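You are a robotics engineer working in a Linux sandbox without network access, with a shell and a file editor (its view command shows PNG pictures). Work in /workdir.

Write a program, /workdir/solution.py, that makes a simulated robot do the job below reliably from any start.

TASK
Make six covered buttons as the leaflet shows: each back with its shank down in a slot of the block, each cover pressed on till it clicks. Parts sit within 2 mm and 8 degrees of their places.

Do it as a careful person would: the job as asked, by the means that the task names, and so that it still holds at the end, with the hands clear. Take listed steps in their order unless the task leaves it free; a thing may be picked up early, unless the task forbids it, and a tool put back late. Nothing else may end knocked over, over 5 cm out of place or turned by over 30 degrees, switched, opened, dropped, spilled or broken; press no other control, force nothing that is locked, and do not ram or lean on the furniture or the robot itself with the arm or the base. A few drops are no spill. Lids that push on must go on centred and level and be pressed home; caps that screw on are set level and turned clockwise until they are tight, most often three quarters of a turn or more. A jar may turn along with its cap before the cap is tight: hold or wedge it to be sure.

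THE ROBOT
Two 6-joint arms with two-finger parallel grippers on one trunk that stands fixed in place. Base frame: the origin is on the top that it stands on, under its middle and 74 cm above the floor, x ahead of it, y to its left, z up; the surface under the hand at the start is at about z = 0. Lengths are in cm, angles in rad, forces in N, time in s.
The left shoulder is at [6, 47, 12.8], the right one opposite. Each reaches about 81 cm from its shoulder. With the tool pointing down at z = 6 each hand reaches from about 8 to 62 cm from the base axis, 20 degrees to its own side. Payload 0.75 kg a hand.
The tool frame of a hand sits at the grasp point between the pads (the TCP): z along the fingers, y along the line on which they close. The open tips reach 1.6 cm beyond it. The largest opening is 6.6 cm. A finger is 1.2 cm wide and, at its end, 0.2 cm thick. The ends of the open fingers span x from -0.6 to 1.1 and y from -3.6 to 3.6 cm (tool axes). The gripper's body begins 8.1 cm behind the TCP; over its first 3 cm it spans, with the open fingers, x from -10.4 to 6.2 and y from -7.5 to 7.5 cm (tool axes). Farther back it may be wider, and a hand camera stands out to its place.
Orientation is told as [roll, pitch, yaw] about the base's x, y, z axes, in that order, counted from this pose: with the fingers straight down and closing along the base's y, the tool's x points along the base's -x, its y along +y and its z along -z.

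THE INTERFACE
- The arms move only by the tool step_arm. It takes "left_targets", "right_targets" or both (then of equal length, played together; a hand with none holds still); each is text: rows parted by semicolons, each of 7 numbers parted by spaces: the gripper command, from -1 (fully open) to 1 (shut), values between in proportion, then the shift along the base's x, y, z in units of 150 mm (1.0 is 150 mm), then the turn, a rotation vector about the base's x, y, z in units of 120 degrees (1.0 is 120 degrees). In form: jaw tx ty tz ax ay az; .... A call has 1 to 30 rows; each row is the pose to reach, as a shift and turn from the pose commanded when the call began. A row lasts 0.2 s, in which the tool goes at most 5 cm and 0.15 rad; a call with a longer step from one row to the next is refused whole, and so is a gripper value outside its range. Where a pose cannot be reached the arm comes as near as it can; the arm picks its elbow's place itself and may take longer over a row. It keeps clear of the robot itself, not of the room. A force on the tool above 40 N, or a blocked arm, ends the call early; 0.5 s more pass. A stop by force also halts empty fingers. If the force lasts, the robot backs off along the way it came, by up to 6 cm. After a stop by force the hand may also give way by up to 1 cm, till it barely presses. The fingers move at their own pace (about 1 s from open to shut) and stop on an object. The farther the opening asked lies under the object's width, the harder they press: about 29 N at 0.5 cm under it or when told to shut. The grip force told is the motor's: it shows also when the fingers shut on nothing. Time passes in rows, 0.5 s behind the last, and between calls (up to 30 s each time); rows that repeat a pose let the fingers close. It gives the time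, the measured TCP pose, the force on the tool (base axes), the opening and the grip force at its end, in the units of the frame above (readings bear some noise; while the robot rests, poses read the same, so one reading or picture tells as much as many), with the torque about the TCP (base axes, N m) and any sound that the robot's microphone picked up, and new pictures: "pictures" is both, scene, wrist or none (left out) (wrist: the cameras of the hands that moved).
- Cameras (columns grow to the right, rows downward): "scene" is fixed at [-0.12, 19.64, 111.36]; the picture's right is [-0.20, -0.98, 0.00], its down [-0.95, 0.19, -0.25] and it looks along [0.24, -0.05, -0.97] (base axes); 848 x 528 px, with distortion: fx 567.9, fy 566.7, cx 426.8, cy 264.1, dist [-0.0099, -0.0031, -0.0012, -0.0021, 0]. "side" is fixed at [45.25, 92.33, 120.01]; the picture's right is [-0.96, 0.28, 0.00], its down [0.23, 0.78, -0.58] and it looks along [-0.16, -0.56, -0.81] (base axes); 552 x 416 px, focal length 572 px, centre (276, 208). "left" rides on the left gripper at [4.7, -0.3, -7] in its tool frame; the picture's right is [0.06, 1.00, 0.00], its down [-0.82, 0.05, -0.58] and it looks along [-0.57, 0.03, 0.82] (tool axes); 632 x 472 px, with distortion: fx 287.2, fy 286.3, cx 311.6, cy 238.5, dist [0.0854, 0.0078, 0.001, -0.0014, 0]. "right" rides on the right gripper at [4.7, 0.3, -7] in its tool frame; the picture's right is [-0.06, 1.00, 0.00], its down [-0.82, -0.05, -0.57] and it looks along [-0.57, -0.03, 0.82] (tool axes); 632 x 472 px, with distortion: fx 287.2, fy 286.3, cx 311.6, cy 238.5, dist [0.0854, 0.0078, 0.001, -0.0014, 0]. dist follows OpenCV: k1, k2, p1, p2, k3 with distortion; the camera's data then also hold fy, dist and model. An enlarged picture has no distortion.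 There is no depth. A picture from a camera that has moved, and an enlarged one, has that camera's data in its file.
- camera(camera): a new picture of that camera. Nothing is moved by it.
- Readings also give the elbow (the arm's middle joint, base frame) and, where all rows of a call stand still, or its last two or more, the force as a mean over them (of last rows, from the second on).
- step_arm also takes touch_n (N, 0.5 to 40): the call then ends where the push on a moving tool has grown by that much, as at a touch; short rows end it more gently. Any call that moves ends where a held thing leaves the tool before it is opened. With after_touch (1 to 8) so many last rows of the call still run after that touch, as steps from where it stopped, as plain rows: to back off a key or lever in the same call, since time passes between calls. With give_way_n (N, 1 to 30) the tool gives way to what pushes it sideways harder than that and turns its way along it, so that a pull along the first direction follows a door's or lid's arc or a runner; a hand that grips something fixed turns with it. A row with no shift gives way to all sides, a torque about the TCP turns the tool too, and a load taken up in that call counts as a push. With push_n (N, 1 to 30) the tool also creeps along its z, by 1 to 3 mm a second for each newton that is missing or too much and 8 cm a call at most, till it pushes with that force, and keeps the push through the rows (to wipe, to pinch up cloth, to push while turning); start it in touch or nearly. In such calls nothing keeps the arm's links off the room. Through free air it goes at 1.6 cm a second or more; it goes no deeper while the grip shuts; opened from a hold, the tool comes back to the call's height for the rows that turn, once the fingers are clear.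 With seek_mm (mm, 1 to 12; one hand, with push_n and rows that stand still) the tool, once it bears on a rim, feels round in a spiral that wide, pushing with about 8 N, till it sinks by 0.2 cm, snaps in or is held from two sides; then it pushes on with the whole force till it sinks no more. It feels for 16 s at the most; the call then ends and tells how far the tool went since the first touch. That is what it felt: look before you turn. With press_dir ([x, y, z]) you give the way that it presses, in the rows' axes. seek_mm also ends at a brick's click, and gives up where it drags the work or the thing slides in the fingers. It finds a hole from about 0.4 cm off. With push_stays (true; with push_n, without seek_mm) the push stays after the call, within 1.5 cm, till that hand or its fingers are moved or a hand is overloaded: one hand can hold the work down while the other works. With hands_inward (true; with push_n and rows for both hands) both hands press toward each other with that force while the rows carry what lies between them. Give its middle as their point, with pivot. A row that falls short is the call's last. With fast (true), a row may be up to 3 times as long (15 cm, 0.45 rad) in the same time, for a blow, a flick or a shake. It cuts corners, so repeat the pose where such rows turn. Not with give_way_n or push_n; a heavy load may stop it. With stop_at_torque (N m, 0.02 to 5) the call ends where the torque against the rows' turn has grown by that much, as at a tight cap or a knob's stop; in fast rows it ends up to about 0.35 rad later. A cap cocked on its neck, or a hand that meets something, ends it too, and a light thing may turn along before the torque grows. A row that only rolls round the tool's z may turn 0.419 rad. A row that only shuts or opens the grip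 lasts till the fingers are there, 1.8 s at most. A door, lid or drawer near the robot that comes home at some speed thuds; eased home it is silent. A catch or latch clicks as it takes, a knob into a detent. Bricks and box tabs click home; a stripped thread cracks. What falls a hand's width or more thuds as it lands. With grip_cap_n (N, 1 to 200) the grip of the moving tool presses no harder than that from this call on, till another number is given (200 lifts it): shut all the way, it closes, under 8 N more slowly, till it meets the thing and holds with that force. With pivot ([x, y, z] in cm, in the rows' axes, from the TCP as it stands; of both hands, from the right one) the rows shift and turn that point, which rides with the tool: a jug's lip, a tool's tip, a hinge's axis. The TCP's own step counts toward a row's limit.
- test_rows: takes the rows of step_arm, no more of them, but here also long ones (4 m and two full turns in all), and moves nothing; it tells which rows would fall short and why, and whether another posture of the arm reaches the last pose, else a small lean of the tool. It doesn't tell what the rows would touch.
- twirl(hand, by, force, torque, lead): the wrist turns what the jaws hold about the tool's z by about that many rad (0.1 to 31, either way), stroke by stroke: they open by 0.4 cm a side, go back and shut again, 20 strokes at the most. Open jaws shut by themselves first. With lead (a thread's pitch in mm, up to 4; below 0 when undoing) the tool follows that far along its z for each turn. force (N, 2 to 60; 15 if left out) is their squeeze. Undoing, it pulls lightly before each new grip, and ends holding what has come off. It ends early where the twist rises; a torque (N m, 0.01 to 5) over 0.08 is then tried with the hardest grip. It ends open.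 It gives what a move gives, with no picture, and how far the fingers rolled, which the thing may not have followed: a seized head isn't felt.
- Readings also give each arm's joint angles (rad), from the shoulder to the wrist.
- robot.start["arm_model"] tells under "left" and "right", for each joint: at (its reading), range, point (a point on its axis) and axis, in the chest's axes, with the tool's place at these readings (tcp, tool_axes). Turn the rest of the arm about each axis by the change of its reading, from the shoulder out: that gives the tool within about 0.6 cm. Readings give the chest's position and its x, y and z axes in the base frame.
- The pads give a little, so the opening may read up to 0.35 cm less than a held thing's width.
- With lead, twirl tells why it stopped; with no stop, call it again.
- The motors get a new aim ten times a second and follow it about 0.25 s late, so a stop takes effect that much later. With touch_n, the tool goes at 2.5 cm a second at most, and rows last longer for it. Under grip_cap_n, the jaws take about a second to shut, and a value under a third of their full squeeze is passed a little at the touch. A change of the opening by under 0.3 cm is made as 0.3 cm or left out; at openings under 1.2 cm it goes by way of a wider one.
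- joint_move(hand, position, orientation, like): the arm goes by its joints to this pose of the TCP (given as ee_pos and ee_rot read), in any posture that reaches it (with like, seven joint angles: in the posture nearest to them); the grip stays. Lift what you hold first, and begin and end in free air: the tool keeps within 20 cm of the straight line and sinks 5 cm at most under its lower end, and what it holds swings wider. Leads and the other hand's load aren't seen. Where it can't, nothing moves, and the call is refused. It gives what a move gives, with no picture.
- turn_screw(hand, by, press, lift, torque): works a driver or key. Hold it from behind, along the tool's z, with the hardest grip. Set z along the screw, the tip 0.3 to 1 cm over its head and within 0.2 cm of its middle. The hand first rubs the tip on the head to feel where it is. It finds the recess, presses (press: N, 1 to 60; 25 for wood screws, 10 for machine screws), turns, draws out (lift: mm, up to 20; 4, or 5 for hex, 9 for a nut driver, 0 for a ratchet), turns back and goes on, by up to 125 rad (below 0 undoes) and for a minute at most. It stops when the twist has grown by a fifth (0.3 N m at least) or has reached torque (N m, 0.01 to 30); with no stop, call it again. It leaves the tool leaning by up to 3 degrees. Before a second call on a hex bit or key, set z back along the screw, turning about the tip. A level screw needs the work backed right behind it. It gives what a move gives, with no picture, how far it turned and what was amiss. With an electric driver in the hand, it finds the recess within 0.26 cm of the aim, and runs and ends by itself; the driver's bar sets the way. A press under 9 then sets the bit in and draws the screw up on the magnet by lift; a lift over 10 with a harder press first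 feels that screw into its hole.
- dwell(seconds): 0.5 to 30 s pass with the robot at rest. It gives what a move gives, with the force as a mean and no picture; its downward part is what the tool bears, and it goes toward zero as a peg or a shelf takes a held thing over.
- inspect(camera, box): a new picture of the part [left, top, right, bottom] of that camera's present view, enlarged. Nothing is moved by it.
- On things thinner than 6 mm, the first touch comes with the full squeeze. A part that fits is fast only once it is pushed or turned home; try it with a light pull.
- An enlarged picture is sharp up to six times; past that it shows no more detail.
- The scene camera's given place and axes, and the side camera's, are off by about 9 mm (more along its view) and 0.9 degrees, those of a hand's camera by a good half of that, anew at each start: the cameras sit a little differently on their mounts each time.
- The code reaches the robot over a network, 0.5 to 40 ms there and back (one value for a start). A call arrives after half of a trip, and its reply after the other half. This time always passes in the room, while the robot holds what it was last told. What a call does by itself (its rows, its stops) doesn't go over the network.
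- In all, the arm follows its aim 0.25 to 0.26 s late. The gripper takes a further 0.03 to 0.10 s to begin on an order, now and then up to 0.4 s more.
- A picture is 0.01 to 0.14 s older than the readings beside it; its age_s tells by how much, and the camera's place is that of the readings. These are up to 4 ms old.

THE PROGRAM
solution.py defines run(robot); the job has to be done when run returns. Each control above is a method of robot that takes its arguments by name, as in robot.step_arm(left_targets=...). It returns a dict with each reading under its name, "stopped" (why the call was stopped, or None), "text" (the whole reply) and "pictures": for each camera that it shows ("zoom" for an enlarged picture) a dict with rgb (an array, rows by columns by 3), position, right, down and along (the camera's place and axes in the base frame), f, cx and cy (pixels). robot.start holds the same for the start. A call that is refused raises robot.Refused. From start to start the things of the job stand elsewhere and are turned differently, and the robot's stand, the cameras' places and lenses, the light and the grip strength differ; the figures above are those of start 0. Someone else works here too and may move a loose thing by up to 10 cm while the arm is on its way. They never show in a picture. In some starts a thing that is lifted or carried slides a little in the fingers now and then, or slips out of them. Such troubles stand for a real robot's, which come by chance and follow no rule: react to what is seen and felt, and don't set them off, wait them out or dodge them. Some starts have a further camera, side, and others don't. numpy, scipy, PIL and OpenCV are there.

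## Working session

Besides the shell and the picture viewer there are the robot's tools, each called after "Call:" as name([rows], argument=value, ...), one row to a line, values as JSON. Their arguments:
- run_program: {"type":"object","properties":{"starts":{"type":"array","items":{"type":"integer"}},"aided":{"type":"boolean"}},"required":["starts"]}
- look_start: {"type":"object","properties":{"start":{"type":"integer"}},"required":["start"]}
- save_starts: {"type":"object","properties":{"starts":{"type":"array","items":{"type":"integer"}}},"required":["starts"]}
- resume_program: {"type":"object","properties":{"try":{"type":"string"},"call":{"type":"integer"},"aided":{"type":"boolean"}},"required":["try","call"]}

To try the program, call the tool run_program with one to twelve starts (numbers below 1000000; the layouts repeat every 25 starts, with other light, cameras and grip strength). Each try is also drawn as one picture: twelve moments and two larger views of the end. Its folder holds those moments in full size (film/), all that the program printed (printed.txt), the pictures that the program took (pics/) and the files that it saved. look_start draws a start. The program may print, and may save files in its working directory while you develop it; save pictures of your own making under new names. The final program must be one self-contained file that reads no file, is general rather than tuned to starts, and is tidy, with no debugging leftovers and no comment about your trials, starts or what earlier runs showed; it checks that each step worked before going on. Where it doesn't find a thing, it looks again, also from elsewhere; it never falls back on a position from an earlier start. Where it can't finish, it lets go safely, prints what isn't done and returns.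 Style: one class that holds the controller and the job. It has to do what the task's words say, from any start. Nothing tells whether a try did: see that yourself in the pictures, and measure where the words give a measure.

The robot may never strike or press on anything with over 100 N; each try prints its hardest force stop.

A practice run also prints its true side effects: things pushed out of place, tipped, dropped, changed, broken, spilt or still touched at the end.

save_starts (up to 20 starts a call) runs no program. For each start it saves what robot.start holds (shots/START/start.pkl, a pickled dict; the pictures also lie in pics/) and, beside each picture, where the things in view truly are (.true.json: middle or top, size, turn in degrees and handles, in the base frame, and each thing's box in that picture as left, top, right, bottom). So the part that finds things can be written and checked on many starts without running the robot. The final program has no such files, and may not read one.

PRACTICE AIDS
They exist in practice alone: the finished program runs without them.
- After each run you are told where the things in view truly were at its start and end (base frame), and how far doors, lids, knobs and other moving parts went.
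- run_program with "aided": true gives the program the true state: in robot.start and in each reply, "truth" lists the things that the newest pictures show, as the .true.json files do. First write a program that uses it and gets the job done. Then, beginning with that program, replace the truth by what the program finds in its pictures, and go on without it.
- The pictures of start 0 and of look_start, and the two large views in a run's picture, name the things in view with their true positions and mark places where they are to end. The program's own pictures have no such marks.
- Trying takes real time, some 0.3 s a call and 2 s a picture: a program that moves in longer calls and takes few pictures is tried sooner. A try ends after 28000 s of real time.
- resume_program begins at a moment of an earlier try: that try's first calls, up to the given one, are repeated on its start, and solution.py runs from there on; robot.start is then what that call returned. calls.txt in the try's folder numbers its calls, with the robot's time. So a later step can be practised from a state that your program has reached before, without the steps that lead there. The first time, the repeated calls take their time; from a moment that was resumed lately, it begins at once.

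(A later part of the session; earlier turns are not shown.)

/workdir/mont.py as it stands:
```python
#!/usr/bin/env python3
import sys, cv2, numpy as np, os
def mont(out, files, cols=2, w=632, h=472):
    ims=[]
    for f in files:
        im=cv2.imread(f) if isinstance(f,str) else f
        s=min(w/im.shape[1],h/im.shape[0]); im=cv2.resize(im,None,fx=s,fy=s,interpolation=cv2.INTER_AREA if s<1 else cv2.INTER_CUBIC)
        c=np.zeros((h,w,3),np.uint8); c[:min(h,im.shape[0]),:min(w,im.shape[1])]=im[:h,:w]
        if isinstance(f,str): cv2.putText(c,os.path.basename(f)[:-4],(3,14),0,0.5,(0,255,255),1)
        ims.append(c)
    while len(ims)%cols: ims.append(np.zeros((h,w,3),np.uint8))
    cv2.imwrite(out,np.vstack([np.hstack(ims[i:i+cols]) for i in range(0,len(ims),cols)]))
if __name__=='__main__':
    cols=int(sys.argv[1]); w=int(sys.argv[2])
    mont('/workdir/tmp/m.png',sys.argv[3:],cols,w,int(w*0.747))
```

Call:
run_program(starts=[1000,2301,4402,15504,26605,37706,148807,259909,371010,482119,593220,704324])

```text
start 1000: the program ran to its end; ended at 711 s after 437 calls; force stops 0; side effects: none; picture: runs/018_start1000/film.png
truly, at the start (base frame, cm): large button back middle [16.4, 22.9, 0.8], turned 77.0 degrees; large button back middle [38.1, 40.9, 1.6], turned -3.0 degrees; large button back middle [28.4, 49.9, 1.6], turned -157.0 degrees; small button back middle [38.5, 48.1, 1.6], turned -3.0 degrees; small button back middle [22.7, 25.3, 0.8], turned 64.0 degrees; small button back middle [15.5, 28.5, 0.8], turned -88.0 degrees; blue button cover middle [48.1, -21.7, 0.7], turned 123.0 degrees; yellow button cover middle [20.0, 4.8, 0.7], turned -148.0 degrees; red button cover middle [31.1, -6.2, 1.5], turned 78.0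 degrees; green button cover middle [29.4, -17.1, 1.5], turned -94.0 degrees; pink button cover middle [38.0, -10.6, 1.5], turned -94.0 degrees; orange button cover middle [15.5, -8.3, 0.7], turned -144.0 degrees; cover board middle [34.0, -10.2, 0.4], turned -94.0 degrees; back board middle [34.2, 41.1, 0.8], turned -93.0 degrees; button block middle [33.7, 14.0, 1.0], turned -90.0 degrees; button leaflet middle [57.4, 15.1, 13.3], turned -89.0 degrees
truly, at the end (base frame, cm): large button back middle [36.8, 7.2, 2.0], turned 90.0 degrees; large button back middle [36.8, 14.0, 2.0], turned 90.0 degrees; large button back middle [36.8, 20.8, 2.0], turned -90.0 degrees; small button back middle [30.2, 20.7, 2.0], turned -90.0 degrees; blue button cover middle [36.8, 20.8, 2.8], turned -173.0 degrees; yellow button cover middle [36.8, 14.0, 2.8], turned -119.0 degrees; red button cover middle [36.8, 7.2, 2.8], turned 94.0 degrees; green button cover middle [30.2, 20.7, 2.8], turned -36.0 degrees; pink button cover middle [30.2, 14.0, 2.8], turned -48.0 degrees; orange button cover middle [30.2, 7.2, 2.8], turned -128.0 degrees; orange neckerchief middle [36.4, -47.4, 2.0], its own corners [[34.7, -60.5, 0.1], [40.9, -47.5, 0.1], [42.8, -33.0, 0.1], [24.0, -45.4, 0.1]], 24% lying open; back board middle [34.1, 41.1, 0.8], turned -93.0 degrees; yellow t-shirt middle [32.5, 78.0, 2.2], its own corners (two of the hem, then the upper outer ends) [[37.5, 80.3, 0.3], [32.1, 77.4, 0.2], [29.3, 84.2, 0.1], [36.9, 66.5, 0.1]], the middle of its top edge [28.0, 74.5, 0.2], 22% lying open; button block middle [33.7, 14.0, 1.0], turned -90.0 degrees; cover board middle [34.0, -10.3, 0.4], turned -94.0 degrees; button leaflet middle [57.4, 15.1, 13.3], turned -89.0 degrees
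Setback: the blue cover is not where it was seen.
All six buttons are made.
869 s real, 103 pictures

start 2301: the program ran to its end; ended at 801 s after 497 calls; force stops 0; side effects: none; picture: runs/018_start2301/film.png
truly, at the start (base frame, cm): large button back middle [32.8, 54.6, 0.8], turned 95.0 degrees; large button back middle [32.7, 39.0, 1.6], turned 0.0 degrees; large button back middle [25.6, 36.9, 1.6], turned -2.0 degrees; small button back middle [32.7, 46.2, 1.6], turned 0.0 degrees; small button back middle [46.0, 46.3, 0.8], turned 18.0 degrees; small button back middle [19.4, 32.4, 0.8], turned -18.0 degrees; blue button cover middle [54.6, -26.0, 0.7], turned 106.0 degrees; yellow button cover middle [12.0, -5.1, 0.7], turned 131.0 degrees; red button cover middle [21.6, -11.9, 1.5], turned -34.0 degrees; green button cover middle [24.7, -18.2, 1.5], turned -90.0 degrees; pink button cover middle [32.7, -11.0, 1.5], turned -90.0 degrees; orange button cover middle [47.0, -16.5, 0.7], turned -153.0 degrees; cover board middle [28.7, -11.0, 0.4], turned -90.0 degrees; button leaflet middle [50.3, 15.1, 13.3], turned -86.0 degrees; button block middle [28.7, 14.0, 1.0], turned -90.0 degrees; back board middle [28.7, 39.0, 0.8], turned -90.0 degrees
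truly, at the end (base frame, cm): large button back middle [31.8, 20.8, 2.0], turned 90.0 degrees; large button back middle [31.8, 14.0, 2.0], turned 90.0 degrees; large button back middle [31.8, 7.2, 2.0], turned 90.0 degrees; small button back middle [25.2, 14.0, 2.0], turned 90.0 degrees; small button back middle [25.2, 20.8, 2.0], turned -90.0 degrees; blue button cover middle [31.8, 20.8, 2.8], turned 77.0 degrees; yellow button cover middle [31.8, 14.0, 2.8], turned 146.0 degrees; red button cover middle [31.8, 7.2, 2.8], turned -167.0 degrees; green button cover middle [25.2, 20.8, 2.8], turned -73.0 degrees; pink button cover middle [25.2, 14.0, 2.8], turned -44.0 degrees; orange button cover middle [25.2, 7.2, 2.8], turned -76.0 degrees; orange neckerchief middle [31.4, -47.4, 2.0], its own corners [[29.7, -60.5, 0.1], [35.9, -47.5, 0.1], [37.8, -33.0, 0.1], [19.0, -45.4, 0.1]], 24% lying open; back board middle [28.8, 39.0, 0.8], turned -90.0 degrees; yellow t-shirt middle [27.5, 78.0, 2.2], its own corners (two of the hem, then the upper outer ends) [[32.5, 80.3, 0.3], [27.1, 77.4, 0.2], [24.3, 84.2, 0.1], [31.9, 66.5, 0.1]], the middle of its top edge [23.0, 74.5, 0.2], 22% lying open; button block middle [28.7, 14.0, 1.0], turned -90.0 degrees; button leaflet middle [50.3, 15.1, 13.3], turned -86.0 degrees
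All six buttons are made.
1005 s real, 96 pictures

start 4402: the program ran to its end; ended at 1580 s after 764 calls; force stops 0; side effects: none; picture: runs/018_start4402/film.png
truly, at the start (base frame, cm): large button back middle [13.5, 4.4, 0.8], turned -90.0 degrees; large button back middle [32.7, 34.0, 1.6], turned 0.0 degrees; large button back middle [45.0, 46.4, 0.8], turned 114.0 degrees; small button back middle [32.7, 41.2, 1.6], turned 0.0 degrees; small button back middle [17.9, 13.9, 0.8], turned 166.0 degrees; small button back middle [21.3, 34.0, 1.6], turned 6.0 degrees; blue button cover middle [38.6, -17.0, 1.1], turned 26.0 degrees; yellow button cover middle [28.9, -7.9, 1.5], turned -153.0 degrees; red button cover middle [8.9, -2.0, 0.7], turned 90.0 degrees; green button cover middle [24.7, -23.2, 1.5], turned -90.0 degrees; pink button cover middle [32.7, -16.0, 1.5], turned -90.0 degrees; orange button cover middle [14.6, -17.0, 0.7], turned -68.0 degrees; button leaflet middle [50.4, 9.6, 13.3], turned -95.0 degrees; cover board middle [28.7, -16.0, 0.4], turned -90.0 degrees; button block middle [28.7, 9.0, 1.0], turned -90.0 degrees; back board middle [28.7, 34.0, 0.8], turned -90.0 degrees
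truly, at the end (base frame, cm): large button back middle [31.8, 2.2, 2.0], turned -90.0 degrees; large button back middle [31.8, 9.0, 2.0], turned 90.0 degrees; large button back middle [31.8, 15.8, 2.0], turned 90.0 degrees; small button back middle [25.2, 15.8, 2.0], turned 90.0 degrees; small button back middle [25.2, 2.2, 2.0], turned -90.0 degrees; small button back middle [25.2, 9.0, 2.0], turned 90.0 degrees; blue button cover middle [31.8, 15.8, 2.8], turned 55.0 degrees; yellow button cover middle [31.8, 9.0, 2.8], turned -153.0 degrees; red button cover middle [31.8, 2.2, 2.8], turned 59.0 degrees; green button cover middle [25.2, 15.8, 2.8], turned -15.0 degrees; pink button cover middle [25.2, 9.0, 2.8], turned -25.0 degrees; orange button cover middle [25.2, 2.2, 2.8], turned -24.0 degrees; orange neckerchief middle [31.4, -52.4, 2.0], its own corners [[29.7, -65.5, 0.1], [35.9, -52.5, 0.1], [37.8, -38.0, 0.1], [19.0, -50.4, 0.1]], 24% lying open; back board middle [28.4, 34.0, 0.8], turned -90.0 degrees; yellow t-shirt middle [27.5, 73.0, 2.2], its own corners (two of the hem, then the upper outer ends) [[32.5, 75.3, 0.3], [27.1, 72.4, 0.2], [24.3, 79.2, 0.1], [31.9, 61.5, 0.1]], the middle of its top edge [23.0, 69.5, 0.2], 22% lying open; button block middle [28.7, 9.0, 1.0], turned -90.0 degrees
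Setback: the blue cover is not where it was seen.
Setback: the blue cover is not where it was seen.
Setback: the blue cover is not where it was seen.
Setback: the blue cover is not where it was seen.
Setback: the orange cover is not where it was seen.
Setback: the orange cover is not where it was seen.
Setback: the orange cover is not where it was seen.
Setback: the orange cover is not where it was seen.
Setback: the orange cover is not where it was seen.
Setback: the orange cover is not where it was seen.
Setback: the orange cover is not where it was seen.
Setback: the pink cover is not where it was seen.
Setback: the pink cover is not where it was seen.
Setback: the pink cover is not where it was seen.
Setback: the pink cover is not where it was seen.
Setback: the green cover is not where it was seen.
All six buttons are made.
1782 s real, 271 pictures

start 15504: the program ran to its end; ended at 798 s after 501 calls; force stops 0; side effects: none; picture: runs/018_start15504/film.png
truly, at the start (base frame, cm): large button back middle [43.1, 56.8, 0.8], turned -86.0 degrees; large button back middle [37.7, 39.0, 1.6], turned 0.0 degrees; large button back middle [33.9, 56.5, 0.8], turned -103.0 degrees; small button back middle [37.7, 46.2, 1.6], turned 0.0 degrees; small button back middle [30.2, 29.2, 1.6], turned -58.0 degrees; small button back middle [48.0, 41.3, 0.8], turned -29.0 degrees; blue button cover middle [19.3, -21.0, 0.7], turned -130.0 degrees; yellow button cover middle [36.1, -3.4, 1.5], turned -172.0 degrees; red button cover middle [15.6, -5.4, 0.7], turned -24.0 degrees; green button cover middle [30.6, -20.5, 1.5], turned -90.0 degrees; pink button cover middle [38.6, -13.3, 1.5], turned -90.0 degrees; orange button cover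 middle [29.4, -13.1, 1.5], turned 32.0 degrees; orange neckerchief middle [36.4, -47.4, 2.0], its own corners [[34.7, -60.5, 0.1], [40.9, -47.5, 0.1], [42.8, -33.0, 0.1], [24.0, -45.4, 0.1]], 24% lying open; back board middle [33.7, 39.0, 0.8], turned -90.0 degrees; yellow t-shirt middle [32.5, 78.0, 2.2], its own corners (two of the hem, then the upper outer ends) [[37.5, 80.3, 0.3], [32.1, 77.4, 0.2], [29.3, 84.2, 0.1], [36.9, 66.5, 0.1]], the middle of its top edge [28.0, 74.5, 0.2], 22% lying open; cover board middle [34.6, -13.3, 0.4], turned -90.0 degrees
truly, at the end (base frame, cm): large button back middle [36.8, 20.8, 2.0], turned -90.0 degrees; large button back middle [36.8, 7.2, 2.0], turned 90.0 degrees; large button back middle [36.8, 14.0, 2.0], turned -90.0 degrees; small button back middle [30.2, 20.8, 2.0], turned 90.0 degrees; small button back middle [30.2, 7.2, 2.0], turned -90.0 degrees; small button back middle [30.2, 13.9, 2.0], turned -90.0 degrees; blue button cover middle [36.8, 20.8, 2.8], turned -100.0 degrees; yellow button cover middle [36.8, 14.0, 2.8], turned -156.0 degrees; red button cover middle [36.8, 7.2, 2.8], turned 7.0 degrees; green button cover middle [30.2, 20.8, 2.8], turned -29.0 degrees; pink button cover middle [30.2, 13.9, 2.8], turned -45.0 degrees; orange button cover middle [30.2, 7.2, 2.8], turned 48.0 degrees; orange neckerchief middle [36.4, -47.4, 2.0], its own corners [[34.7, -60.5, 0.1], [40.9, -47.5, 0.1], [42.8, -33.0, 0.1], [24.0, -45.4, 0.1]], 24% lying open; back board middle [33.7, 38.9, 0.8], turned -90.0 degrees; yellow t-shirt middle [32.5, 78.0, 2.2], its own corners (two of the hem, then the upper outer ends) [[37.5, 80.3, 0.3], [32.1, 77.4, 0.2], [29.3, 84.2, 0.1], [36.9, 66.5, 0.1]], the middle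 of its top edge [28.0, 74.5, 0.2], 22% lying open; button block middle [33.7, 14.0, 1.0], turned -90.0 degrees
All six buttons are made.
972 s real, 96 pictures

start 26605: the program ran to its end; ended at 679 s after 419 calls; force stops 0; side effects: none; picture: runs/018_start26605/film.png
truly, at the start (base frame, cm): large button back middle [25.2, 56.2, 0.8], turned 151.0 degrees; large button back middle [37.7, 44.0, 1.6], turned 0.0 degrees; large button back middle [17.7, 28.6, 0.8], turned -117.0 degrees; small button back middle [37.7, 51.2, 1.6], turned 0.0 degrees; small button back middle [27.7, 33.7, 1.6], turned -102.0 degrees; small button back middle [47.9, 52.2, 0.8], turned 57.0 degrees; blue button cover middle [20.2, 2.6, 0.7], turned -63.0 degrees; yellow button cover middle [19.4, -14.4, 0.7], turned -132.0 degrees; red button cover middle [46.7, -8.9, 0.7], turned 98.0 degrees; green button cover middle [29.7, -13.2, 1.5], turned -90.0 degrees; pink button cover middle [37.7, -6.0, 1.5], turned -90.0 degrees; orange button cover middle [48.2, -16.8, 0.7], turned 22.0 degrees; orange neckerchief middle [36.4, -42.4, 2.0], its own corners [[34.7, -55.5, 0.1], [40.9, -42.5, 0.1], [42.8, -28.0, 0.1], [24.0, -40.4, 0.1]], 24% lying open; back board middle [33.7, 44.0, 0.8], turned -90.0 degrees; button leaflet middle [58.3, 21.7, 13.3], turned -94.0 degrees; button block middle [33.7, 19.0, 1.0], turned -90.0 degrees
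truly, at the end (base frame, cm): large button back middle [36.8, 25.8, 2.0], turned 90.0 degrees; large button back middle [36.8, 19.0, 2.0], turned 90.0 degrees; large button back middle [36.8, 12.2, 2.0], turned -89.0 degrees; small button back middle [30.2, 19.0, 2.0], turned -90.0 degrees; small button back middle [30.2, 12.2, 2.0], turned -90.0 degrees; small button back middle [30.2, 25.8, 2.0], turned -90.0 degrees; blue button cover middle [36.8, 25.8, 2.8], turned -17.0 degrees; yellow button cover middle [36.8, 19.0, 2.8], turned -101.0 degrees; red button cover middle [36.8, 12.2, 2.8], turned -171.0 degrees; green button cover middle [30.2, 25.8, 2.8], turned -60.0 degrees; pink button cover middle [30.2, 19.0, 2.8], turned -75.0 degrees; orange button cover middle [30.2, 12.2, 2.8], turned 67.0 degrees; back board middle [33.5, 43.8, 0.8], turned -89.0 degrees; orange neckerchief middle [36.4, -42.4, 2.0], its own corners [[34.7, -55.5, 0.1], [40.9, -42.5, 0.1], [42.8, -28.0, 0.1], [24.0, -40.4, 0.1]], 24% lying open; button block middle [33.7, 19.0, 1.0], turned -90.0 degrees; button leaflet middle [58.3, 21.7, 13.3], turned -94.0 degrees
All six buttons are made.
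853 s real, 94 pictures

start 37706: the program ran to its end; ended at 758 s after 442 calls; force stops 0; side effects: none; picture: runs/018_start37706/film.png
truly, at the start (base frame, cm): large button back middle [21.1, 39.7, 1.6], turned 67.0 degrees; large button back middle [32.7, 39.0, 1.6], turned 0.0 degrees; large button back middle [37.1, 54.9, 0.8], turned 145.0 degrees; small button back middle [32.7, 46.2, 1.6], turned 0.0 degrees; small button back middle [15.0, 35.1, 0.8], turned -69.0 degrees; small button back middle [43.4, 42.0, 0.8], turned -141.0 degrees; blue button cover middle [20.6, -26.5, 0.7], turned 173.0 degrees; yellow button cover middle [31.9, -1.3, 1.5], turned -167.0 degrees; red button cover middle [12.5, -4.6, 0.7], turned -155.0 degrees; green button cover middle [24.7, -18.2, 1.5], turned -90.0 degrees; pink button cover middle [32.7, -11.0, 1.5], turned -90.0 degrees; orange button cover middle [51.7, -20.1, 0.7], turned 17.0 degrees; button block middle [28.7, 14.0, 1.0], turned -90.0 degrees; cover board middle [28.7, -11.0, 0.4], turned -90.0 degrees; button leaflet middle [49.7, 15.2, 13.3], turned -87.0 degrees; back board middle [28.7, 39.0, 0.8], turned -90.0 degrees
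truly, at the end (base frame, cm): large button back middle [31.8, 14.0, 2.0], turned 90.0 degrees; large button back middle [31.8, 7.2, 2.0], turned 90.0 degrees; large button back middle [31.8, 20.8, 2.0], turned 90.0 degrees; small button back middle [25.2, 20.8, 2.0], turned 90.0 degrees; small button back middle [25.2, 7.2, 2.0], turned -90.0 degrees; small button back middle [25.2, 14.0, 2.0], turned 91.0 degrees; blue button cover middle [31.8, 20.8, 2.8], turned -112.0 degrees; yellow button cover middle [31.8, 14.0, 2.8], turned -151.0 degrees; red button cover middle [31.8, 7.2, 2.8], turned 162.0 degrees; green button cover middle [25.2, 20.8, 2.8], turned -46.0 degrees; pink button cover middle [25.2, 14.0, 2.8], turned -74.0 degrees; orange button cover middle [25.2, 7.2, 2.8], turned 63.0 degrees; orange neckerchief middle [31.4, -47.4, 2.0], its own corners [[29.7, -60.5, 0.1], [35.9, -47.5, 0.1], [37.8, -33.0, 0.1], [19.0, -45.4, 0.1]], 24% lying open; back board middle [28.6, 39.0, 0.8], turned -90.0 degrees; yellow t-shirt middle [27.5, 78.0, 2.2], its own corners (two of the hem, then the upper outer ends) [[32.5, 80.3, 0.3], [27.1, 77.4, 0.2], [24.3, 84.2, 0.1], [31.9, 66.5, 0.1]], the middle of its top edge [23.0, 74.5, 0.2], 22% lying open; button block middle [28.7, 14.0, 1.0], turned -90.0 degrees
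Setback: the right arm was stopped: stopped in row 20 (right hand): the arm was blocked; the commanded pose is now the measured one.
Setback: the red cover is not where it was seen.
All six buttons are made.
952 s real, 103 pictures

start 148807: the program ran to its end; ended at 767 s after 454 calls; force stops 0; side effects: none; picture: runs/018_start148807/film.png
truly, at the start (base frame, cm): large button back middle [31.9, 50.8, 0.8], turned 36.0 degrees; large button back middle [32.7, 34.0, 1.6], turned 0.0 degrees; large button back middle [8.6, 30.8, 0.8], turned -6.0 degrees; small button back middle [32.7, 41.2, 1.6], turned 0.0 degrees; small button back middle [44.2, 37.6, 0.8], turned 159.0 degrees; small button back middle [13.6, 4.5, 0.8], turned -6.0 degrees; blue button cover middle [15.4, -27.4, 0.7], turned 44.0 degrees; yellow button cover middle [14.4, -14.9, 0.7], turned 64.0 degrees; red button cover middle [15.3, -7.2, 0.7], turned 169.0 degrees; green button cover middle [24.8, -23.6, 1.5], turned -92.0 degrees; pink button cover middle [33.1, -16.7, 1.5], turned -92.0 degrees; orange button cover middle [37.1, -9.2, 1.5], turned -178.0 degrees; button block middle [28.7, 9.0, 1.0], turned -90.0 degrees; back board middle [28.7, 34.0, 0.8], turned -90.0 degrees; cover board middle [29.1, -16.5, 0.4], turned -92.0 degrees; button leaflet middle [53.3, 9.7, 13.3], turned -88.0 degrees
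truly, at the end (base frame, cm): large button back middle [31.8, 15.8, 2.0], turned 90.0 degrees; large button back middle [31.8, 2.1, 2.0], turned 90.0 degrees; large button back middle [31.8, 9.0, 2.0], turned 90.0 degrees; small button back middle [25.2, 15.8, 2.0], turned 90.0 degrees; small button back middle [25.2, 9.0, 2.0], turned 90.0 degrees; small button back middle [25.2, 2.2, 2.0], turned 90.0 degrees; blue button cover middle [31.8, 15.8, 2.8], turned 119.0 degrees; yellow button cover middle [31.8, 9.0, 2.8], turned 94.0 degrees; red button cover middle [31.8, 2.1, 2.8], turned -176.0 degrees; green button cover middle [25.2, 15.8, 2.8], turned -47.0 degrees; pink button cover middle [25.2, 9.0, 2.8], turned 115.0 degrees; orange button cover middle [25.2, 2.2, 2.8], turned -117.0 degrees; orange neckerchief middle [31.4, -52.4, 2.0], its own corners [[29.7, -65.5, 0.1], [35.9, -52.5, 0.1], [37.8, -38.0, 0.1], [19.0, -50.4, 0.1]], 24% lying open; back board middle [28.6, 34.0, 0.8], turned -90.0 degrees; yellow t-shirt middle [27.5, 73.0, 2.2], its own corners (two of the hem, then the upper outer ends) [[32.5, 75.3, 0.3], [27.1, 72.4, 0.2], [24.3, 79.2, 0.1], [31.9, 61.5, 0.1]], the middle of its top edge [23.0, 69.5, 0.2], 22% lying open; cover board middle [29.1, -16.6, 0.4], turned -92.0 degrees
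Setback: the pink cover is not where it was seen.
All six buttons are made.
945 s real, 103 pictures

start 259909: the program ran to its end; ended at 709 s after 426 calls; force stops 0; side effects: none; picture: runs/018_start259909/film.png
truly, at the start (base frame, cm): large button back middle [19.9, 50.3, 0.8], turned 34.0 degrees; large button back middle [37.7, 44.0, 1.6], turned 0.0 degrees; large button back middle [27.3, 54.3, 1.6], turned -136.0 degrees; small button back middle [37.7, 51.2, 1.6], turned 0.0 degrees; small button back middle [50.0, 54.7, 0.8], turned 74.0 degrees; small button back middle [30.2, 62.5, 0.8], turned -26.0 degrees; blue button cover middle [56.5, -16.1, 0.7], turned 62.0 degrees; yellow button cover middle [24.3, -24.5, 0.7], turned -76.0 degrees; red button cover middle [19.2, 0.8, 0.7], turned -64.0 degrees; green button cover middle [30.4, -14.4, 1.5], turned -95.0 degrees; pink button cover middle [39.0, -8.0, 1.5], turned -95.0 degrees; orange button cover middle [19.6, 9.2, 0.7], turned 2.0 degrees; orange neckerchief middle [36.4, -42.4, 2.0], its own corners [[34.7, -55.5, 0.1], [40.9, -42.5, 0.1], [42.8, -28.0, 0.1], [24.0, -40.4, 0.1]], 24% lying open; back board middle [33.7, 44.0, 0.8], turned -90.0 degrees; button block middle [33.7, 19.0, 1.0], turned -90.0 degrees; button leaflet middle [57.6, 18.3, 13.3], turned -87.0 degrees
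truly, at the end (base frame, cm): large button back middle [36.8, 19.0, 2.0], turned -90.0 degrees; large button back middle [36.8, 12.2, 2.0], turned 90.0 degrees; large button back middle [36.8, 25.8, 2.0], turned -90.0 degrees; small button back middle [30.2, 12.2, 2.0], turned -90.0 degrees; small button back middle [30.2, 19.0, 2.0], turned 90.0 degrees; small button back middle [30.2, 25.8, 2.0], turned -89.0 degrees; blue button cover middle [36.8, 25.8, 2.8], turned 138.0 degrees; yellow button cover middle [36.8, 19.0, 2.8], turned -47.0 degrees; red button cover middle [36.8, 12.2, 2.8], turned -34.0 degrees; green button cover middle [30.2, 25.8, 2.8], turned -67.0 degrees; pink button cover middle [30.2, 19.0, 2.8], turned -52.0 degrees; orange button cover middle [30.2, 12.2, 2.8], turned 18.0 degrees; orange neckerchief middle [36.4, -42.4, 2.0], its own corners [[34.7, -55.5, 0.1], [40.9, -42.5, 0.1], [42.8, -28.0, 0.1], [24.0, -40.4, 0.1]], 24% lying open; back board middle [33.7, 44.0, 0.8], turned -90.0 degrees; button block middle [33.7, 19.0, 1.0], turned -90.0 degrees; yellow t-shirt middle [32.5, 83.0, 2.2], its own corners (two of the hem, then the upper outer ends) [[37.5, 85.3, 0.3], [32.1, 82.4, 0.2], [29.3, 89.2, 0.1], [36.9, 71.5, 0.1]], the middle of its top edge [28.0, 79.5, 0.2], 22% lying open
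All six buttons are made.
872 s real, 98 pictures

start 371010: the program ran to its end; ended at 781 s after 466 calls; force stops 0; side effects: none; picture: runs/018_start371010/film.png
truly, at the start (base frame, cm): large button back middle [57.2, 45.4, 0.8], turned 78.0 degrees; large button back middle [37.7, 39.0, 1.6], turned 0.0 degrees; large button back middle [25.7, 32.3, 1.4], turned -87.0 degrees; small button back middle [37.7, 46.2, 1.6], turned 0.0 degrees; small button back middle [23.4, 54.1, 0.8], turned 11.0 degrees; small button back middle [23.0, 24.3, 0.8], turned -129.0 degrees; blue button cover middle [49.2, -13.3, 0.7], turned -130.0 degrees; yellow button cover middle [20.7, 3.5, 0.7], turned 9.0 degrees; red button cover middle [21.2, -20.5, 0.7], turned 169.0 degrees; green button cover middle [29.7, -18.2, 1.5], turned -90.0 degrees; pink button cover middle [37.7, -11.0, 1.5], turned -90.0 degrees; orange button cover middle [11.3, -5.2, 0.7], turned -47.0 degrees; cover board middle [33.7, -11.0, 0.4], turned -90.0 degrees; button block middle [33.7, 14.0, 1.0], turned -90.0 degrees; back board middle [33.7, 39.0, 0.8], turned -90.0 degrees; button leaflet middle [57.7, 15.0, 13.3], turned -95.0 degrees
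truly, at the end (base frame, cm): large button back middle [36.8, 20.8, 2.0], turned -90.0 degrees; large button back middle [36.8, 14.0, 2.0], turned 90.0 degrees; large button back middle [36.8, 7.1, 2.0], turned -90.0 degrees; small button back middle [30.2, 14.0, 2.0], turned 90.0 degrees; small button back middle [30.2, 20.8, 2.0], turned -90.0 degrees; small button back middle [30.2, 7.2, 2.0], turned -90.0 degrees; blue button cover middle [36.8, 20.8, 2.8], turned 50.0 degrees; yellow button cover middle [36.8, 14.0, 2.8], turned 39.0 degrees; red button cover middle [36.8, 7.1, 2.8], turned -162.0 degrees; green button cover middle [30.2, 20.8, 2.8], turned -30.0 degrees; pink button cover middle [30.2, 14.0, 2.8], turned -45.0 degrees; orange button cover middle [30.2, 7.2, 2.8], turned -48.0 degrees; orange neckerchief middle [36.4, -47.4, 2.0], its own corners [[34.7, -60.5, 0.1], [40.9, -47.5, 0.1], [42.8, -33.0, 0.1], [24.0, -45.4, 0.1]], 24% lying open; back board middle [33.7, 39.0, 0.8], turned -90.0 degrees; yellow t-shirt middle [32.5, 78.0, 2.2], its own corners (two of the hem, then the upper outer ends) [[37.5, 80.3, 0.3], [32.1, 77.4, 0.2], [29.3, 84.2, 0.1], [36.9, 66.5, 0.1]], the middle of its top edge [28.0, 74.5, 0.2], 22% lying open; button block middle [33.7, 14.0, 1.0], turned -90.0 degrees
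All six buttons are made.
945 s real, 96 pictures

start 482119: the program ran to its end; ended at 749 s after 465 calls; force stops 0; side effects: none; picture: runs/018_start482119/film.png
truly, at the start (base frame, cm): large button back middle [52.0, 50.5, 0.8], turned -160.0 degrees; large button back middle [37.7, 39.0, 1.6], turned 0.0 degrees; large button back middle [19.6, 44.7, 0.8], turned 128.0 degrees; small button back middle [37.7, 46.2, 1.6], turned 0.0 degrees; small button back middle [57.9, 43.1, 0.8], turned 82.0 degrees; small button back middle [21.3, 25.8, 0.8], turned -8.0 degrees; blue button cover middle [9.0, -9.9, 0.7], turned 106.0 degrees; yellow button cover middle [33.3, -1.9, 1.5], turned 75.0 degrees; red button cover middle [47.9, -20.9, 0.7], turned -124.0 degrees; green button cover middle [29.7, -18.2, 1.5], turned -90.0 degrees; pink button cover middle [37.7, -11.0, 1.5], turned -90.0 degrees; orange button cover middle [15.2, 4.0, 0.7], turned 176.0 degrees; cover board middle [33.7, -11.0, 0.4], turned -90.0 degrees; button block middle [33.7, 14.0, 1.0], turned -90.0 degrees; back board middle [33.7, 39.0, 0.8], turned -90.0 degrees; button leaflet middle [56.8, 11.3, 13.3], turned -92.0 degrees
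truly, at the end (base frame, cm): large button back middle [36.8, 20.8, 2.0], turned -90.0 degrees; large button back middle [36.8, 7.2, 2.0], turned 90.0 degrees; small button back middle [30.2, 14.0, 2.0], turned 91.0 degrees; small button back middle [30.2, 20.8, 2.0], turned -90.0 degrees; small button back middle [30.2, 7.2, 2.0], turned 90.0 degrees; blue button cover middle [36.8, 20.8, 2.8], turned 151.0 degrees; yellow button cover middle [36.8, 14.0, 2.8], turned 91.0 degrees; red button cover middle [36.8, 7.2, 2.8], turned -79.0 degrees; green button cover middle [30.2, 20.8, 2.8], turned -30.0 degrees; pink button cover middle [30.2, 14.0, 2.8], turned -90.0 degrees; orange button cover middle [30.2, 7.2, 2.8], turned -139.0 degrees; orange neckerchief middle [36.4, -47.4, 2.0], its own corners [[34.7, -60.5, 0.1], [40.9, -47.5, 0.1], [42.8, -33.0, 0.1], [24.0, -45.4, 0.1]], 24% lying open; back board middle [33.7, 39.0, 0.8], turned -90.0 degrees; yellow t-shirt middle [32.5, 78.0, 2.2], its own corners (two of the hem, then the upper outer ends) [[37.5, 80.3, 0.3], [32.1, 77.4, 0.2], [29.3, 84.2, 0.1], [36.9, 66.5, 0.1]], the middle of its top edge [28.0, 74.5, 0.2], 22% lying open; button block middle [33.7, 14.0, 1.0], turned -90.0 degrees; cover board middle [33.7, -11.0, 0.4], turned -90.0 degrees
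All six buttons are made.
909 s real, 95 pictures

start 593220: the program ran to its end; ended at 1902 s after 925 calls; force stops 0; side effects: none; picture: runs/018_start593220/film.png
truly, at the start (base frame, cm): large button back middle [30.9, 55.1, 1.6], turned -135.0 degrees; large button back middle [38.5, 44.6, 1.6], turned -2.0 degrees; large button back middle [18.9, 14.1, 0.8], turned -129.0 degrees; small button back middle [38.7, 51.8, 1.6], turned -2.0 degrees; small button back middle [16.6, 36.7, 0.8], turned 21.0 degrees; small button back middle [21.1, 49.8, 0.8], turned 160.0 degrees; blue button cover middle [22.8, -5.2, 0.7], turned 20.0 degrees; yellow button cover middle [25.3, -22.1, 0.7], turned -133.0 degrees; red button cover middle [55.3, -18.2, 0.7], turned -9.0 degrees; green button cover middle [31.2, -12.3, 1.5], turned -89.0 degrees; pink button cover middle [39.1, -5.0, 1.5], turned -89.0 degrees; orange button cover middle [33.1, 4.8, 1.5], turned 11.0 degrees; cover board middle [35.1, -5.0, 0.4], turned -89.0 degrees; button block middle [33.7, 19.0, 1.0], turned -90.0 degrees; button leaflet middle [56.8, 19.0, 13.3], turned -87.0 degrees; back board middle [34.5, 44.7, 0.8], turned -92.0 degrees
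truly, at the end (base frame, cm): large button back middle [36.8, 25.8, 2.0], turned -90.0 degrees; large button back middle [36.8, 19.1, 2.0], turned 90.0 degrees; large button back middle [36.8, 12.2, 2.0], turned -90.0 degrees; small button back middle [33.7, 43.9, 1.6], turned 89.0 degrees; small button back middle [30.2, 12.3, 2.0], turned 90.0 degrees; small button back middle [30.2, 19.0, 2.0], turned 90.0 degrees; blue button cover middle [36.8, 25.8, 2.8], turned 35.0 degrees; yellow button cover middle [36.8, 19.1, 2.8], turned -73.0 degrees; red button cover middle [36.8, 12.2, 2.8], turned 55.0 degrees; green button cover middle [31.2, -12.3, 1.5], turned -89.0 degrees; pink button cover middle [30.2, 19.0, 2.8], turned -76.0 degrees; orange button cover middle [30.2, 12.3, 2.8], turned 12.0 degrees; orange neckerchief middle [36.4, -42.3, 2.0], its own corners [[34.8, -55.5, 0.1], [40.9, -42.4, 0.1], [42.8, -28.0, 0.1], [24.0, -40.4, 0.1]], 24% lying open; back board middle [34.5, 44.7, 0.8], turned -92.0 degrees; button block middle [33.7, 19.0, 1.0], turned -90.0 degrees; yellow t-shirt middle [32.5, 83.0, 2.2], its own corners (two of the hem, then the upper outer ends) [[37.5, 85.4, 0.3], [32.1, 82.4, 0.2], [29.2, 89.2, 0.1], [36.9, 71.5, 0.1]], the middle of its top edge [27.9, 79.5, 0.2], 22% lying open
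Setback: the left arm was stopped: stopped in row 13 (left hand): the held thing left the tool; the commanded pose is now the measured one.
Setback: no small back is to be seen.
Setback: no small back is to be seen.
Setback: the small back is not where it was seen.
Setback: no small back is to be seen.
Setback: no small back is to be seen.
Setback: no small back is to be seen.
Setback: no small back is to be seen.
Setback: no small back is to be seen.
Not done: small back (slot 4), green cover (slot 4)
2018 s real, 353 pictures

start 704324: the program ran to its end; ended at 699 s after 425 calls; force stops 0; side effects: none; picture: runs/018_start704324/film.png
truly, at the start (base frame, cm): large button back middle [27.4, 37.1, 1.6], turned -16.0 degrees; large button back middle [37.7, 39.0, 1.6], turned 0.0 degrees; large button back middle [30.8, 47.8, 1.6], turned 168.0 degrees; small button back middle [37.7, 46.2, 1.6], turned 0.0 degrees; small button back middle [16.3, 29.4, 0.8], turned 180.0 degrees; small button back middle [34.4, 57.2, 0.8], turned 147.0 degrees; blue button cover middle [51.0, -27.9, 0.7], turned 157.0 degrees; yellow button cover middle [18.4, 17.4, 0.7], turned -28.0 degrees; red button cover middle [19.5, 9.4, 0.7], turned -9.0 degrees; green button cover middle [30.4, -17.3, 1.5], turned -92.0 degrees; pink button cover middle [38.6, -10.4, 1.5], turned -92.0 degrees; orange button cover middle [19.1, -4.3, 0.7], turned 23.0 degrees; back board middle [33.7, 39.0, 0.8], turned -90.0 degrees; button leaflet middle [56.8, 14.6, 13.3], turned -94.0 degrees; cover board middle [34.6, -10.3, 0.4], turned -92.0 degrees; button block middle [33.7, 14.0, 1.0], turned -90.0 degrees
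truly, at the end (base frame, cm): large button back middle [36.8, 20.8, 2.0], turned 91.0 degrees; large button back middle [36.8, 7.2, 2.0], turned 90.0 degrees; large button back middle [36.8, 14.1, 2.0], turned 90.0 degrees; small button back middle [30.2, 14.0, 2.0], turned 90.0 degrees; small button back middle [30.2, 7.2, 2.0], turned -90.0 degrees; small button back middle [30.2, 20.8, 2.0], turned 90.0 degrees; blue button cover middle [36.8, 20.8, 2.8], turned -98.0 degrees; yellow button cover middle [36.8, 14.1, 2.8], turned 2.0 degrees; red button cover middle [36.8, 7.2, 2.8], turned 21.0 degrees; green button cover middle [30.2, 20.8, 2.8], turned -33.0 degrees; pink button cover middle [30.2, 14.0, 2.8], turned -33.0 degrees; orange button cover middle [30.2, 7.2, 2.8], turned 39.0 degrees; orange neckerchief middle [36.4, -47.4, 2.0], its own corners [[34.7, -60.5, 0.1], [40.9, -47.5, 0.1], [42.8, -33.0, 0.1], [24.0, -45.4, 0.1]], 24% lying open; back board middle [33.7, 39.0, 0.8], turned -90.0 degrees; yellow t-shirt middle [32.5, 78.0, 2.2], its own corners (two of the hem, then the upper outer ends) [[37.5, 80.3, 0.3], [32.1, 77.4, 0.2], [29.3, 84.2, 0.1], [36.9, 66.5, 0.1]], the middle of its top edge [28.0, 74.5, 0.2], 22% lying open; button block middle [33.7, 14.0, 1.0], turned -90.0 degrees
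All six buttons are made.
862 s real, 94 pictures
```

```bash
cd /workdir && grep -n -E "calibrate|find_fingers|find_block" runs/018_start4402/log.txt | head -16 | cut -c1-220; grep -n -B4 "SETBACK" runs/018_start4402/log.txt | head -24 | cut -c1-250; echo; grep -n -B8 "SETBACK" runs/018_start37706/log.txt | head -12 | cut -c1-330; echo;  grep -n -B3 -A6 "SETBACK" runs/018_start593220/log.txt | head -12 | cut -c1-300
```

```text
2:4  find_block(pic0, (15, -10), (48, 38)) -> [28.31  8.92  1.86]t0y-0 
3:5  calibrate(left) @15s
4:8   find_fingers(pic2) -> [ 5.33  0.13 -8.09]t34y86 
5:9   find_block(pic3, [21.26  1.92], [35.26 15.92]) -> [29.04 10.07  1.9 ]t3y-3 
6:9  calibrate(left) ->  [0.   0.   0.07] [-0.19 -2.82  2.27] [ 5.33  0.13 -8.09]
7:10  calibrate(right) @34s
8:12   find_fingers(pic4) -> [ 4.76  0.05 -7.07]t35y94 
9:13   find_block(pic5, [22.24  2.67], [36.24 16.67]) -> [28.69  2.53  1.95]t1y1 
10:13  calibrate(right) ->  [0.66 7.3  0.01] [-0.12  0.55 -1.28] [ 4.76  0.05 -7.07]
11:16  find_block(pic6, (15, -10), (48, 38)) -> [29.29  9.67  1.86]t0y-0 
265:246  find_block(pic57, (15, -10), (48, 38)) -> [29.29  9.68  1.86]t1y-0 
276:261  find_block(pic66, (15, -10), (48, 38)) -> [29.29  9.68  1.86]t1y-0 
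287:274  find_block(pic75, (15, -10), (48, 38)) -> [29.29  9.68  1.86]t1y-0 
318:320  find_block(pic91, (15, -10), (48, 38)) -> [29.29  9.68  1.86]t1y-0 
367:375  find_block(pic106, (15, -10), (48, 38)) -> [29.3   9.67  1.84]t1y-0 
378:388  find_block(pic115, (15, -10), (48, 38)) -> [29.3   9.67  1.84]t1y-0 
259-240  plan_grasp(right, blue cover[ 39.32 -16.39   1.5 ]t0y0m0.98) -> (1.25, [ 39.46 -16.39   1.98]t9y0) 
260-240  pick(right, blue cover[ 39.32 -16.39   1.5 ]t0y0m0.98) @489s
261-241   plan_grasp(right, blue cover[ 39.32 -16.39   1.5 ]t0y0m0.98) -> (1.25, [ 39.46 -16.39   1.98]t9y0) 
262-243   glance(right, [ 39.32 -16.39   1.5 ], 8) -> () 
263:243   pick(right, blue cover[ 39.32 -16.39   1.5 ]t0y0m0.98) SETBACK the blue cover is not where it was seen pic56 gaps 6.59 6.59
--
270-253  plan_grasp(right, blue cover[ 39.32 -16.39   1.5 ]t0y0m0.98) -> (2.23, [ 38.8  -16.39   1.89]t9y-180) 
271-253  pick(right, blue cover[ 39.32 -16.39   1.5 ]t0y0m0.98) @535s
272-254   plan_grasp(right, blue cover[ 39.32 -16.39   1.5 ]t0y0m0.98) -> (2.23, [ 38.8  -16.39   1.89]t9y-180) 
273-257   glance(right, [ 39.32 -16.39   1.5 ], 8) -> (blue cover[39.28 -9.61  1.9 ]t12y0m0.97) 
274:257   pick(right, blue cover[ 39.32 -16.39   1.5 ]t0y0m0.98) SETBACK the blue cover is not where it was seen pic65 gaps 6.59 6.59
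--
281-268  plan_grasp(right, blue cover[ 39.32 -16.39   1.5 ]t0y0m0.98) -> (4.84, [ 39.45 -16.39   1.98]t9y0) 
282-268  pick(right, blue cover[ 39.32 -16.39   1.5 ]t0y0m0.98) @587s
283-269   plan_grasp(right, blue cover[ 39.32 -16.39   1.5 ]t0y0m0.98) -> (4.84, [ 39.45 -16.39   1.98]t9y0) 
284-271   glance(right, [ 39.32 -16.39   1.5 ], 8) -> () 
285:271   pick(right, blue cover[ 39.32 -16.39   1.5 ]t0y0m0.98) SETBACK the blue cover is not where it was seen pic74 gaps 6.59 6.59
--
312-313  plan_grasp(left, blue cover[16.3  -2.51  1.32]t1y-120m1.00) -> (0.04, [16.38 -2.83  1.77]t1y-75) 
313-313  pick(left, blue cover[16.3  -2.51  1.32]t1y-120m1.00) @706s
314-315   plan_grasp(left, blue cover[16.3  -2.51  1.32]t1y-120m1.00) -> (0.04, [16.38 -2.83  1.77]t1y-75) 
315-317   glance(left, [16.3  -2.51  1.32], 8) -> (blue cover[16.61 -9.17  1.4 ]t1y-0m0.95) 
316:317   pick(left, blue cover[16.3  -2.51  1.32]t1y-120m1.00) SETBACK the blue cover is not where it was seen pic90 gaps 6.59 5.74
--

1-0 survey() @0s
2-1     ! {'stopped': 'stopped in row 20 (right hand): the arm was blocked; the commanded pose is now the measured one', 'stopped in row 20 (right hand)': 'the arm was blocked; the commanded pose is now the measured one'}
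3:1  survey() SETBACK the right arm was stopped: stopped in row 20 (right hand): the arm was blocked; the commanded pose is now the measured one pic-1 gaps 6.6 6.6
--
176-164   refit(pic43, small back, [25.59 21.31  2.8 ]t0y0) -> [25.6  21.27  2.8 ]t3y-0 
177-164  check_slot(small back, 3) -> 0.00 
178-164 do_step(red cover, 2) @355s
179-164  plan_grasp(left, red cover[13.09 -4.11  1.5 ]t0y-0m0.95) -> (0.04, [13.26 -4.4   1.95]t0y-60) 
180-164  plan_grasp(right, red cover[13.09 -4.11  1.5 ]t0y-0m0.95) -> (0.09, [12.93 -3.83  1.95]t0y120) 
181-164  pick(left, red cover[13.09 -4.11  1.5 ]t0y-0m0.95) @355s
182-164   plan_grasp(left, red cover[13.09 -4.11  1.5 ]t0y-0m0.95) -> (0.04, [13.26 -4.4   1.95]t0y-60) 
183-166   glance(left, [13.09 -4.11  1.5 ], 8) -> () 

130-123   set_gap(left, 0) ->  2.86 [38.66 52.09  3.34]t1y89 room 5.8
131-124  insert(4) @265s
132-125     ! {'stopped': 'stopped in row 13 (left hand): the held thing left the tool; the commanded pose is now the measured one', 'stopped in row 13 (left hand)': 'the held thing left the tool; the commanded pose is now the measured one'}
133:125   insert(4) SETBACK the left arm was stopped: stopped in row 13 (left hand): the held thing left the tool; the commanded pose is now the measured one pic35 gaps 0.0 6.6
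134-126 set_gap(left, 0) ->  0.0 [34.42 34.44  7.06]t1y38 room 9.6
135-127 set_gap(left, 4.30) ->  4.32 [34.42 34.44  7.06]t1y38 room 9.6
136-128 survey() @273s
137-130  find_block(pic36, (15, -10), (48, 38)) -> [32.33 18.51  5.55]t0y-0 
138-137  check_slot(small back, 3) @295s
139-140   track_block(pic44) ->  [33.64 19.02  2.  ]t0y-0 [0.   0.   0.01] [ 0.52 -0.08 -0.92] held None
--
193-216   glance(left, [48. 36.  1.], 16) -> () 
```

```bash
cd /workdir && head -c 1500 runs/018_start37706/calls.txt; echo; ls runs/018_start37706/film; python - <<'E'
import cv2,glob
from mont import mont
F=sorted(glob.glob('runs/018_start4402/pics/*zoom.png'),key=lambda f:int(f.split('/')[-1].split('_')[0]))
ims=[cv2.imread(F[5])]+[cv2.imread(f) for f in sorted(glob.glob('runs/018_start37706/pics/000_s*.png'))]
mont('tmp/m.png',ims,3,640,480)
E
```

```text
1 5.3 s step_arm
2 9.0 s step_arm
3 14.4 s step_arm
4 14.4 s inspect
5 15.0 s inspect
6 22.5 s step_arm
7 25.2 s step_arm
8 25.3 s inspect
9 26.1 s inspect
10 31.1 s step_arm
11 37.5 s step_arm
12 37.5 s inspect
13 38.2 s inspect
14 44.9 s step_arm
15 49.7 s step_arm
16 49.7 s inspect
17 49.9 s inspect
18 50.6 s inspect
19 51.5 s inspect
20 53.3 s inspect
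21 56.1 s inspect
22 57.0 s inspect
23 57.8 s inspect
24 66.0 s step_arm
25 68.7 s step_arm
26 68.8 s inspect
27 72.0 s step_arm
28 72.1 s inspect
29 73.3 s step_arm
30 74.6 s step_arm
31 76.4 s step_arm
32 78.1 s step_arm
33 83.9 s step_arm
34 83.9 s inspect
35 85.1 s step_arm
36 85.1 s inspect
37 86.4 s step_arm
38 87.5 s step_arm
39 88.7 s step_arm
40 89.8 s step_arm
41 91.3 s step_arm
42 92.5 s step_arm
43 94.0 s step_arm
44 95.5 s step_arm
45 97.1 s step_arm
46 99.2 s step_arm
47 99.3 s inspect
48 104.0 s step_arm
49 104.1 s inspect
50 106.9 s step_arm
51 106.9 s inspect
52 108.1 s step_arm
53 109.4 s step_arm
54 111.1 s step_arm
55 112.9 s step_arm
56 117.2 s step_arm
57 117.3 s inspect
58 118.5 s step_arm
59 118.5 s inspect
60 119.7 s step_arm
61 120.8 s step_arm
62 122.0 s step_arm
63 123.1 s step_arm
64 124.7 s step_arm
65 126.2 s step_arm
66 128.6 s step_arm
67 130.1 s step_arm
68 132.4 s step_arm
69 132.5 s inspect
70 138.1 s step_arm
71 138.2 s inspect
72 141.0 s step_arm
73 141.0 s inspect
74 142.2 s step_arm
75 143.5 s step_arm
76 145.1 s step_arm
77 146.8 s step_arm
78 151.6 s step_arm
79 151.6 s inspect
80 15
00_0s.png
01_31s.png
02_72s.png
03_96s.png
04_125s.png
05_180s.png
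06_229s.png
07_326s.png
08_407s.png
09_502s.png
10_690s.png
11_758s.png
```

View /workdir/tmp/m.png

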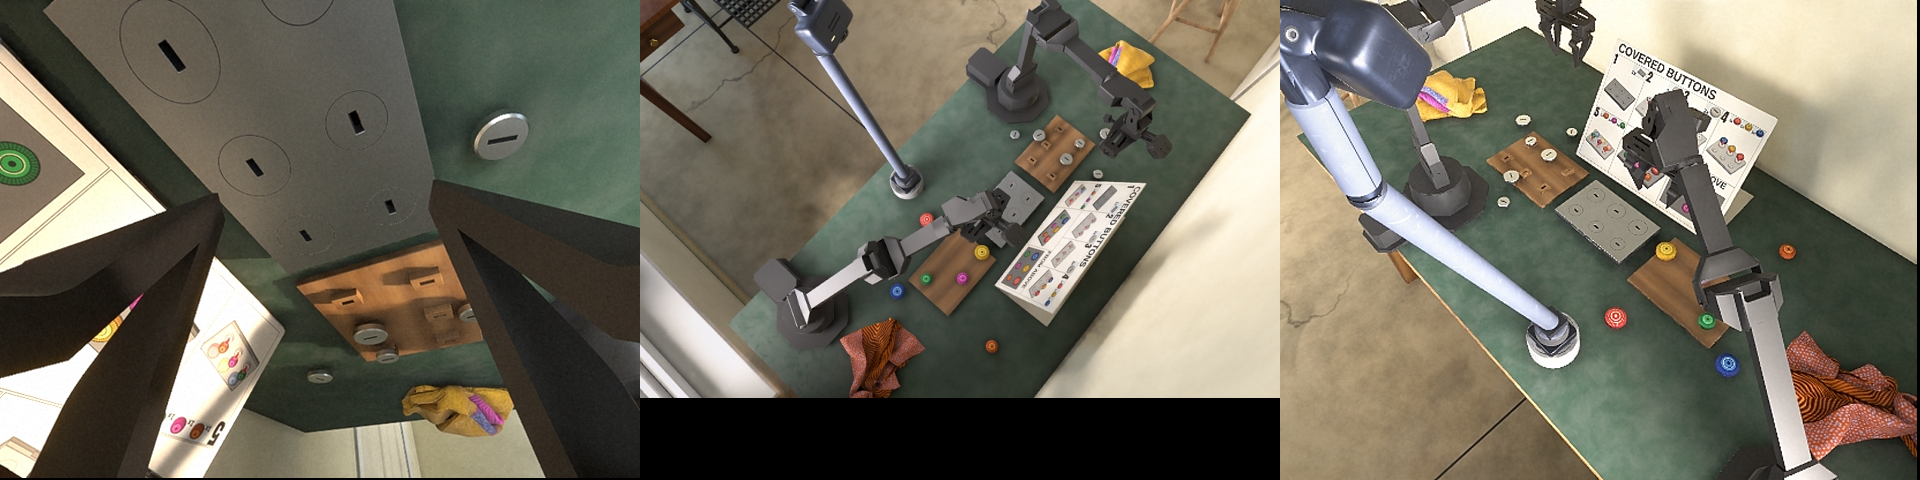

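Call:
save_starts(starts=[37706])

```text
shots/37706: start.pkl, pics/000_scene.true.json, pics/000_right.true.json, pics/000_left.true.json, pics/000_side.true.json
```

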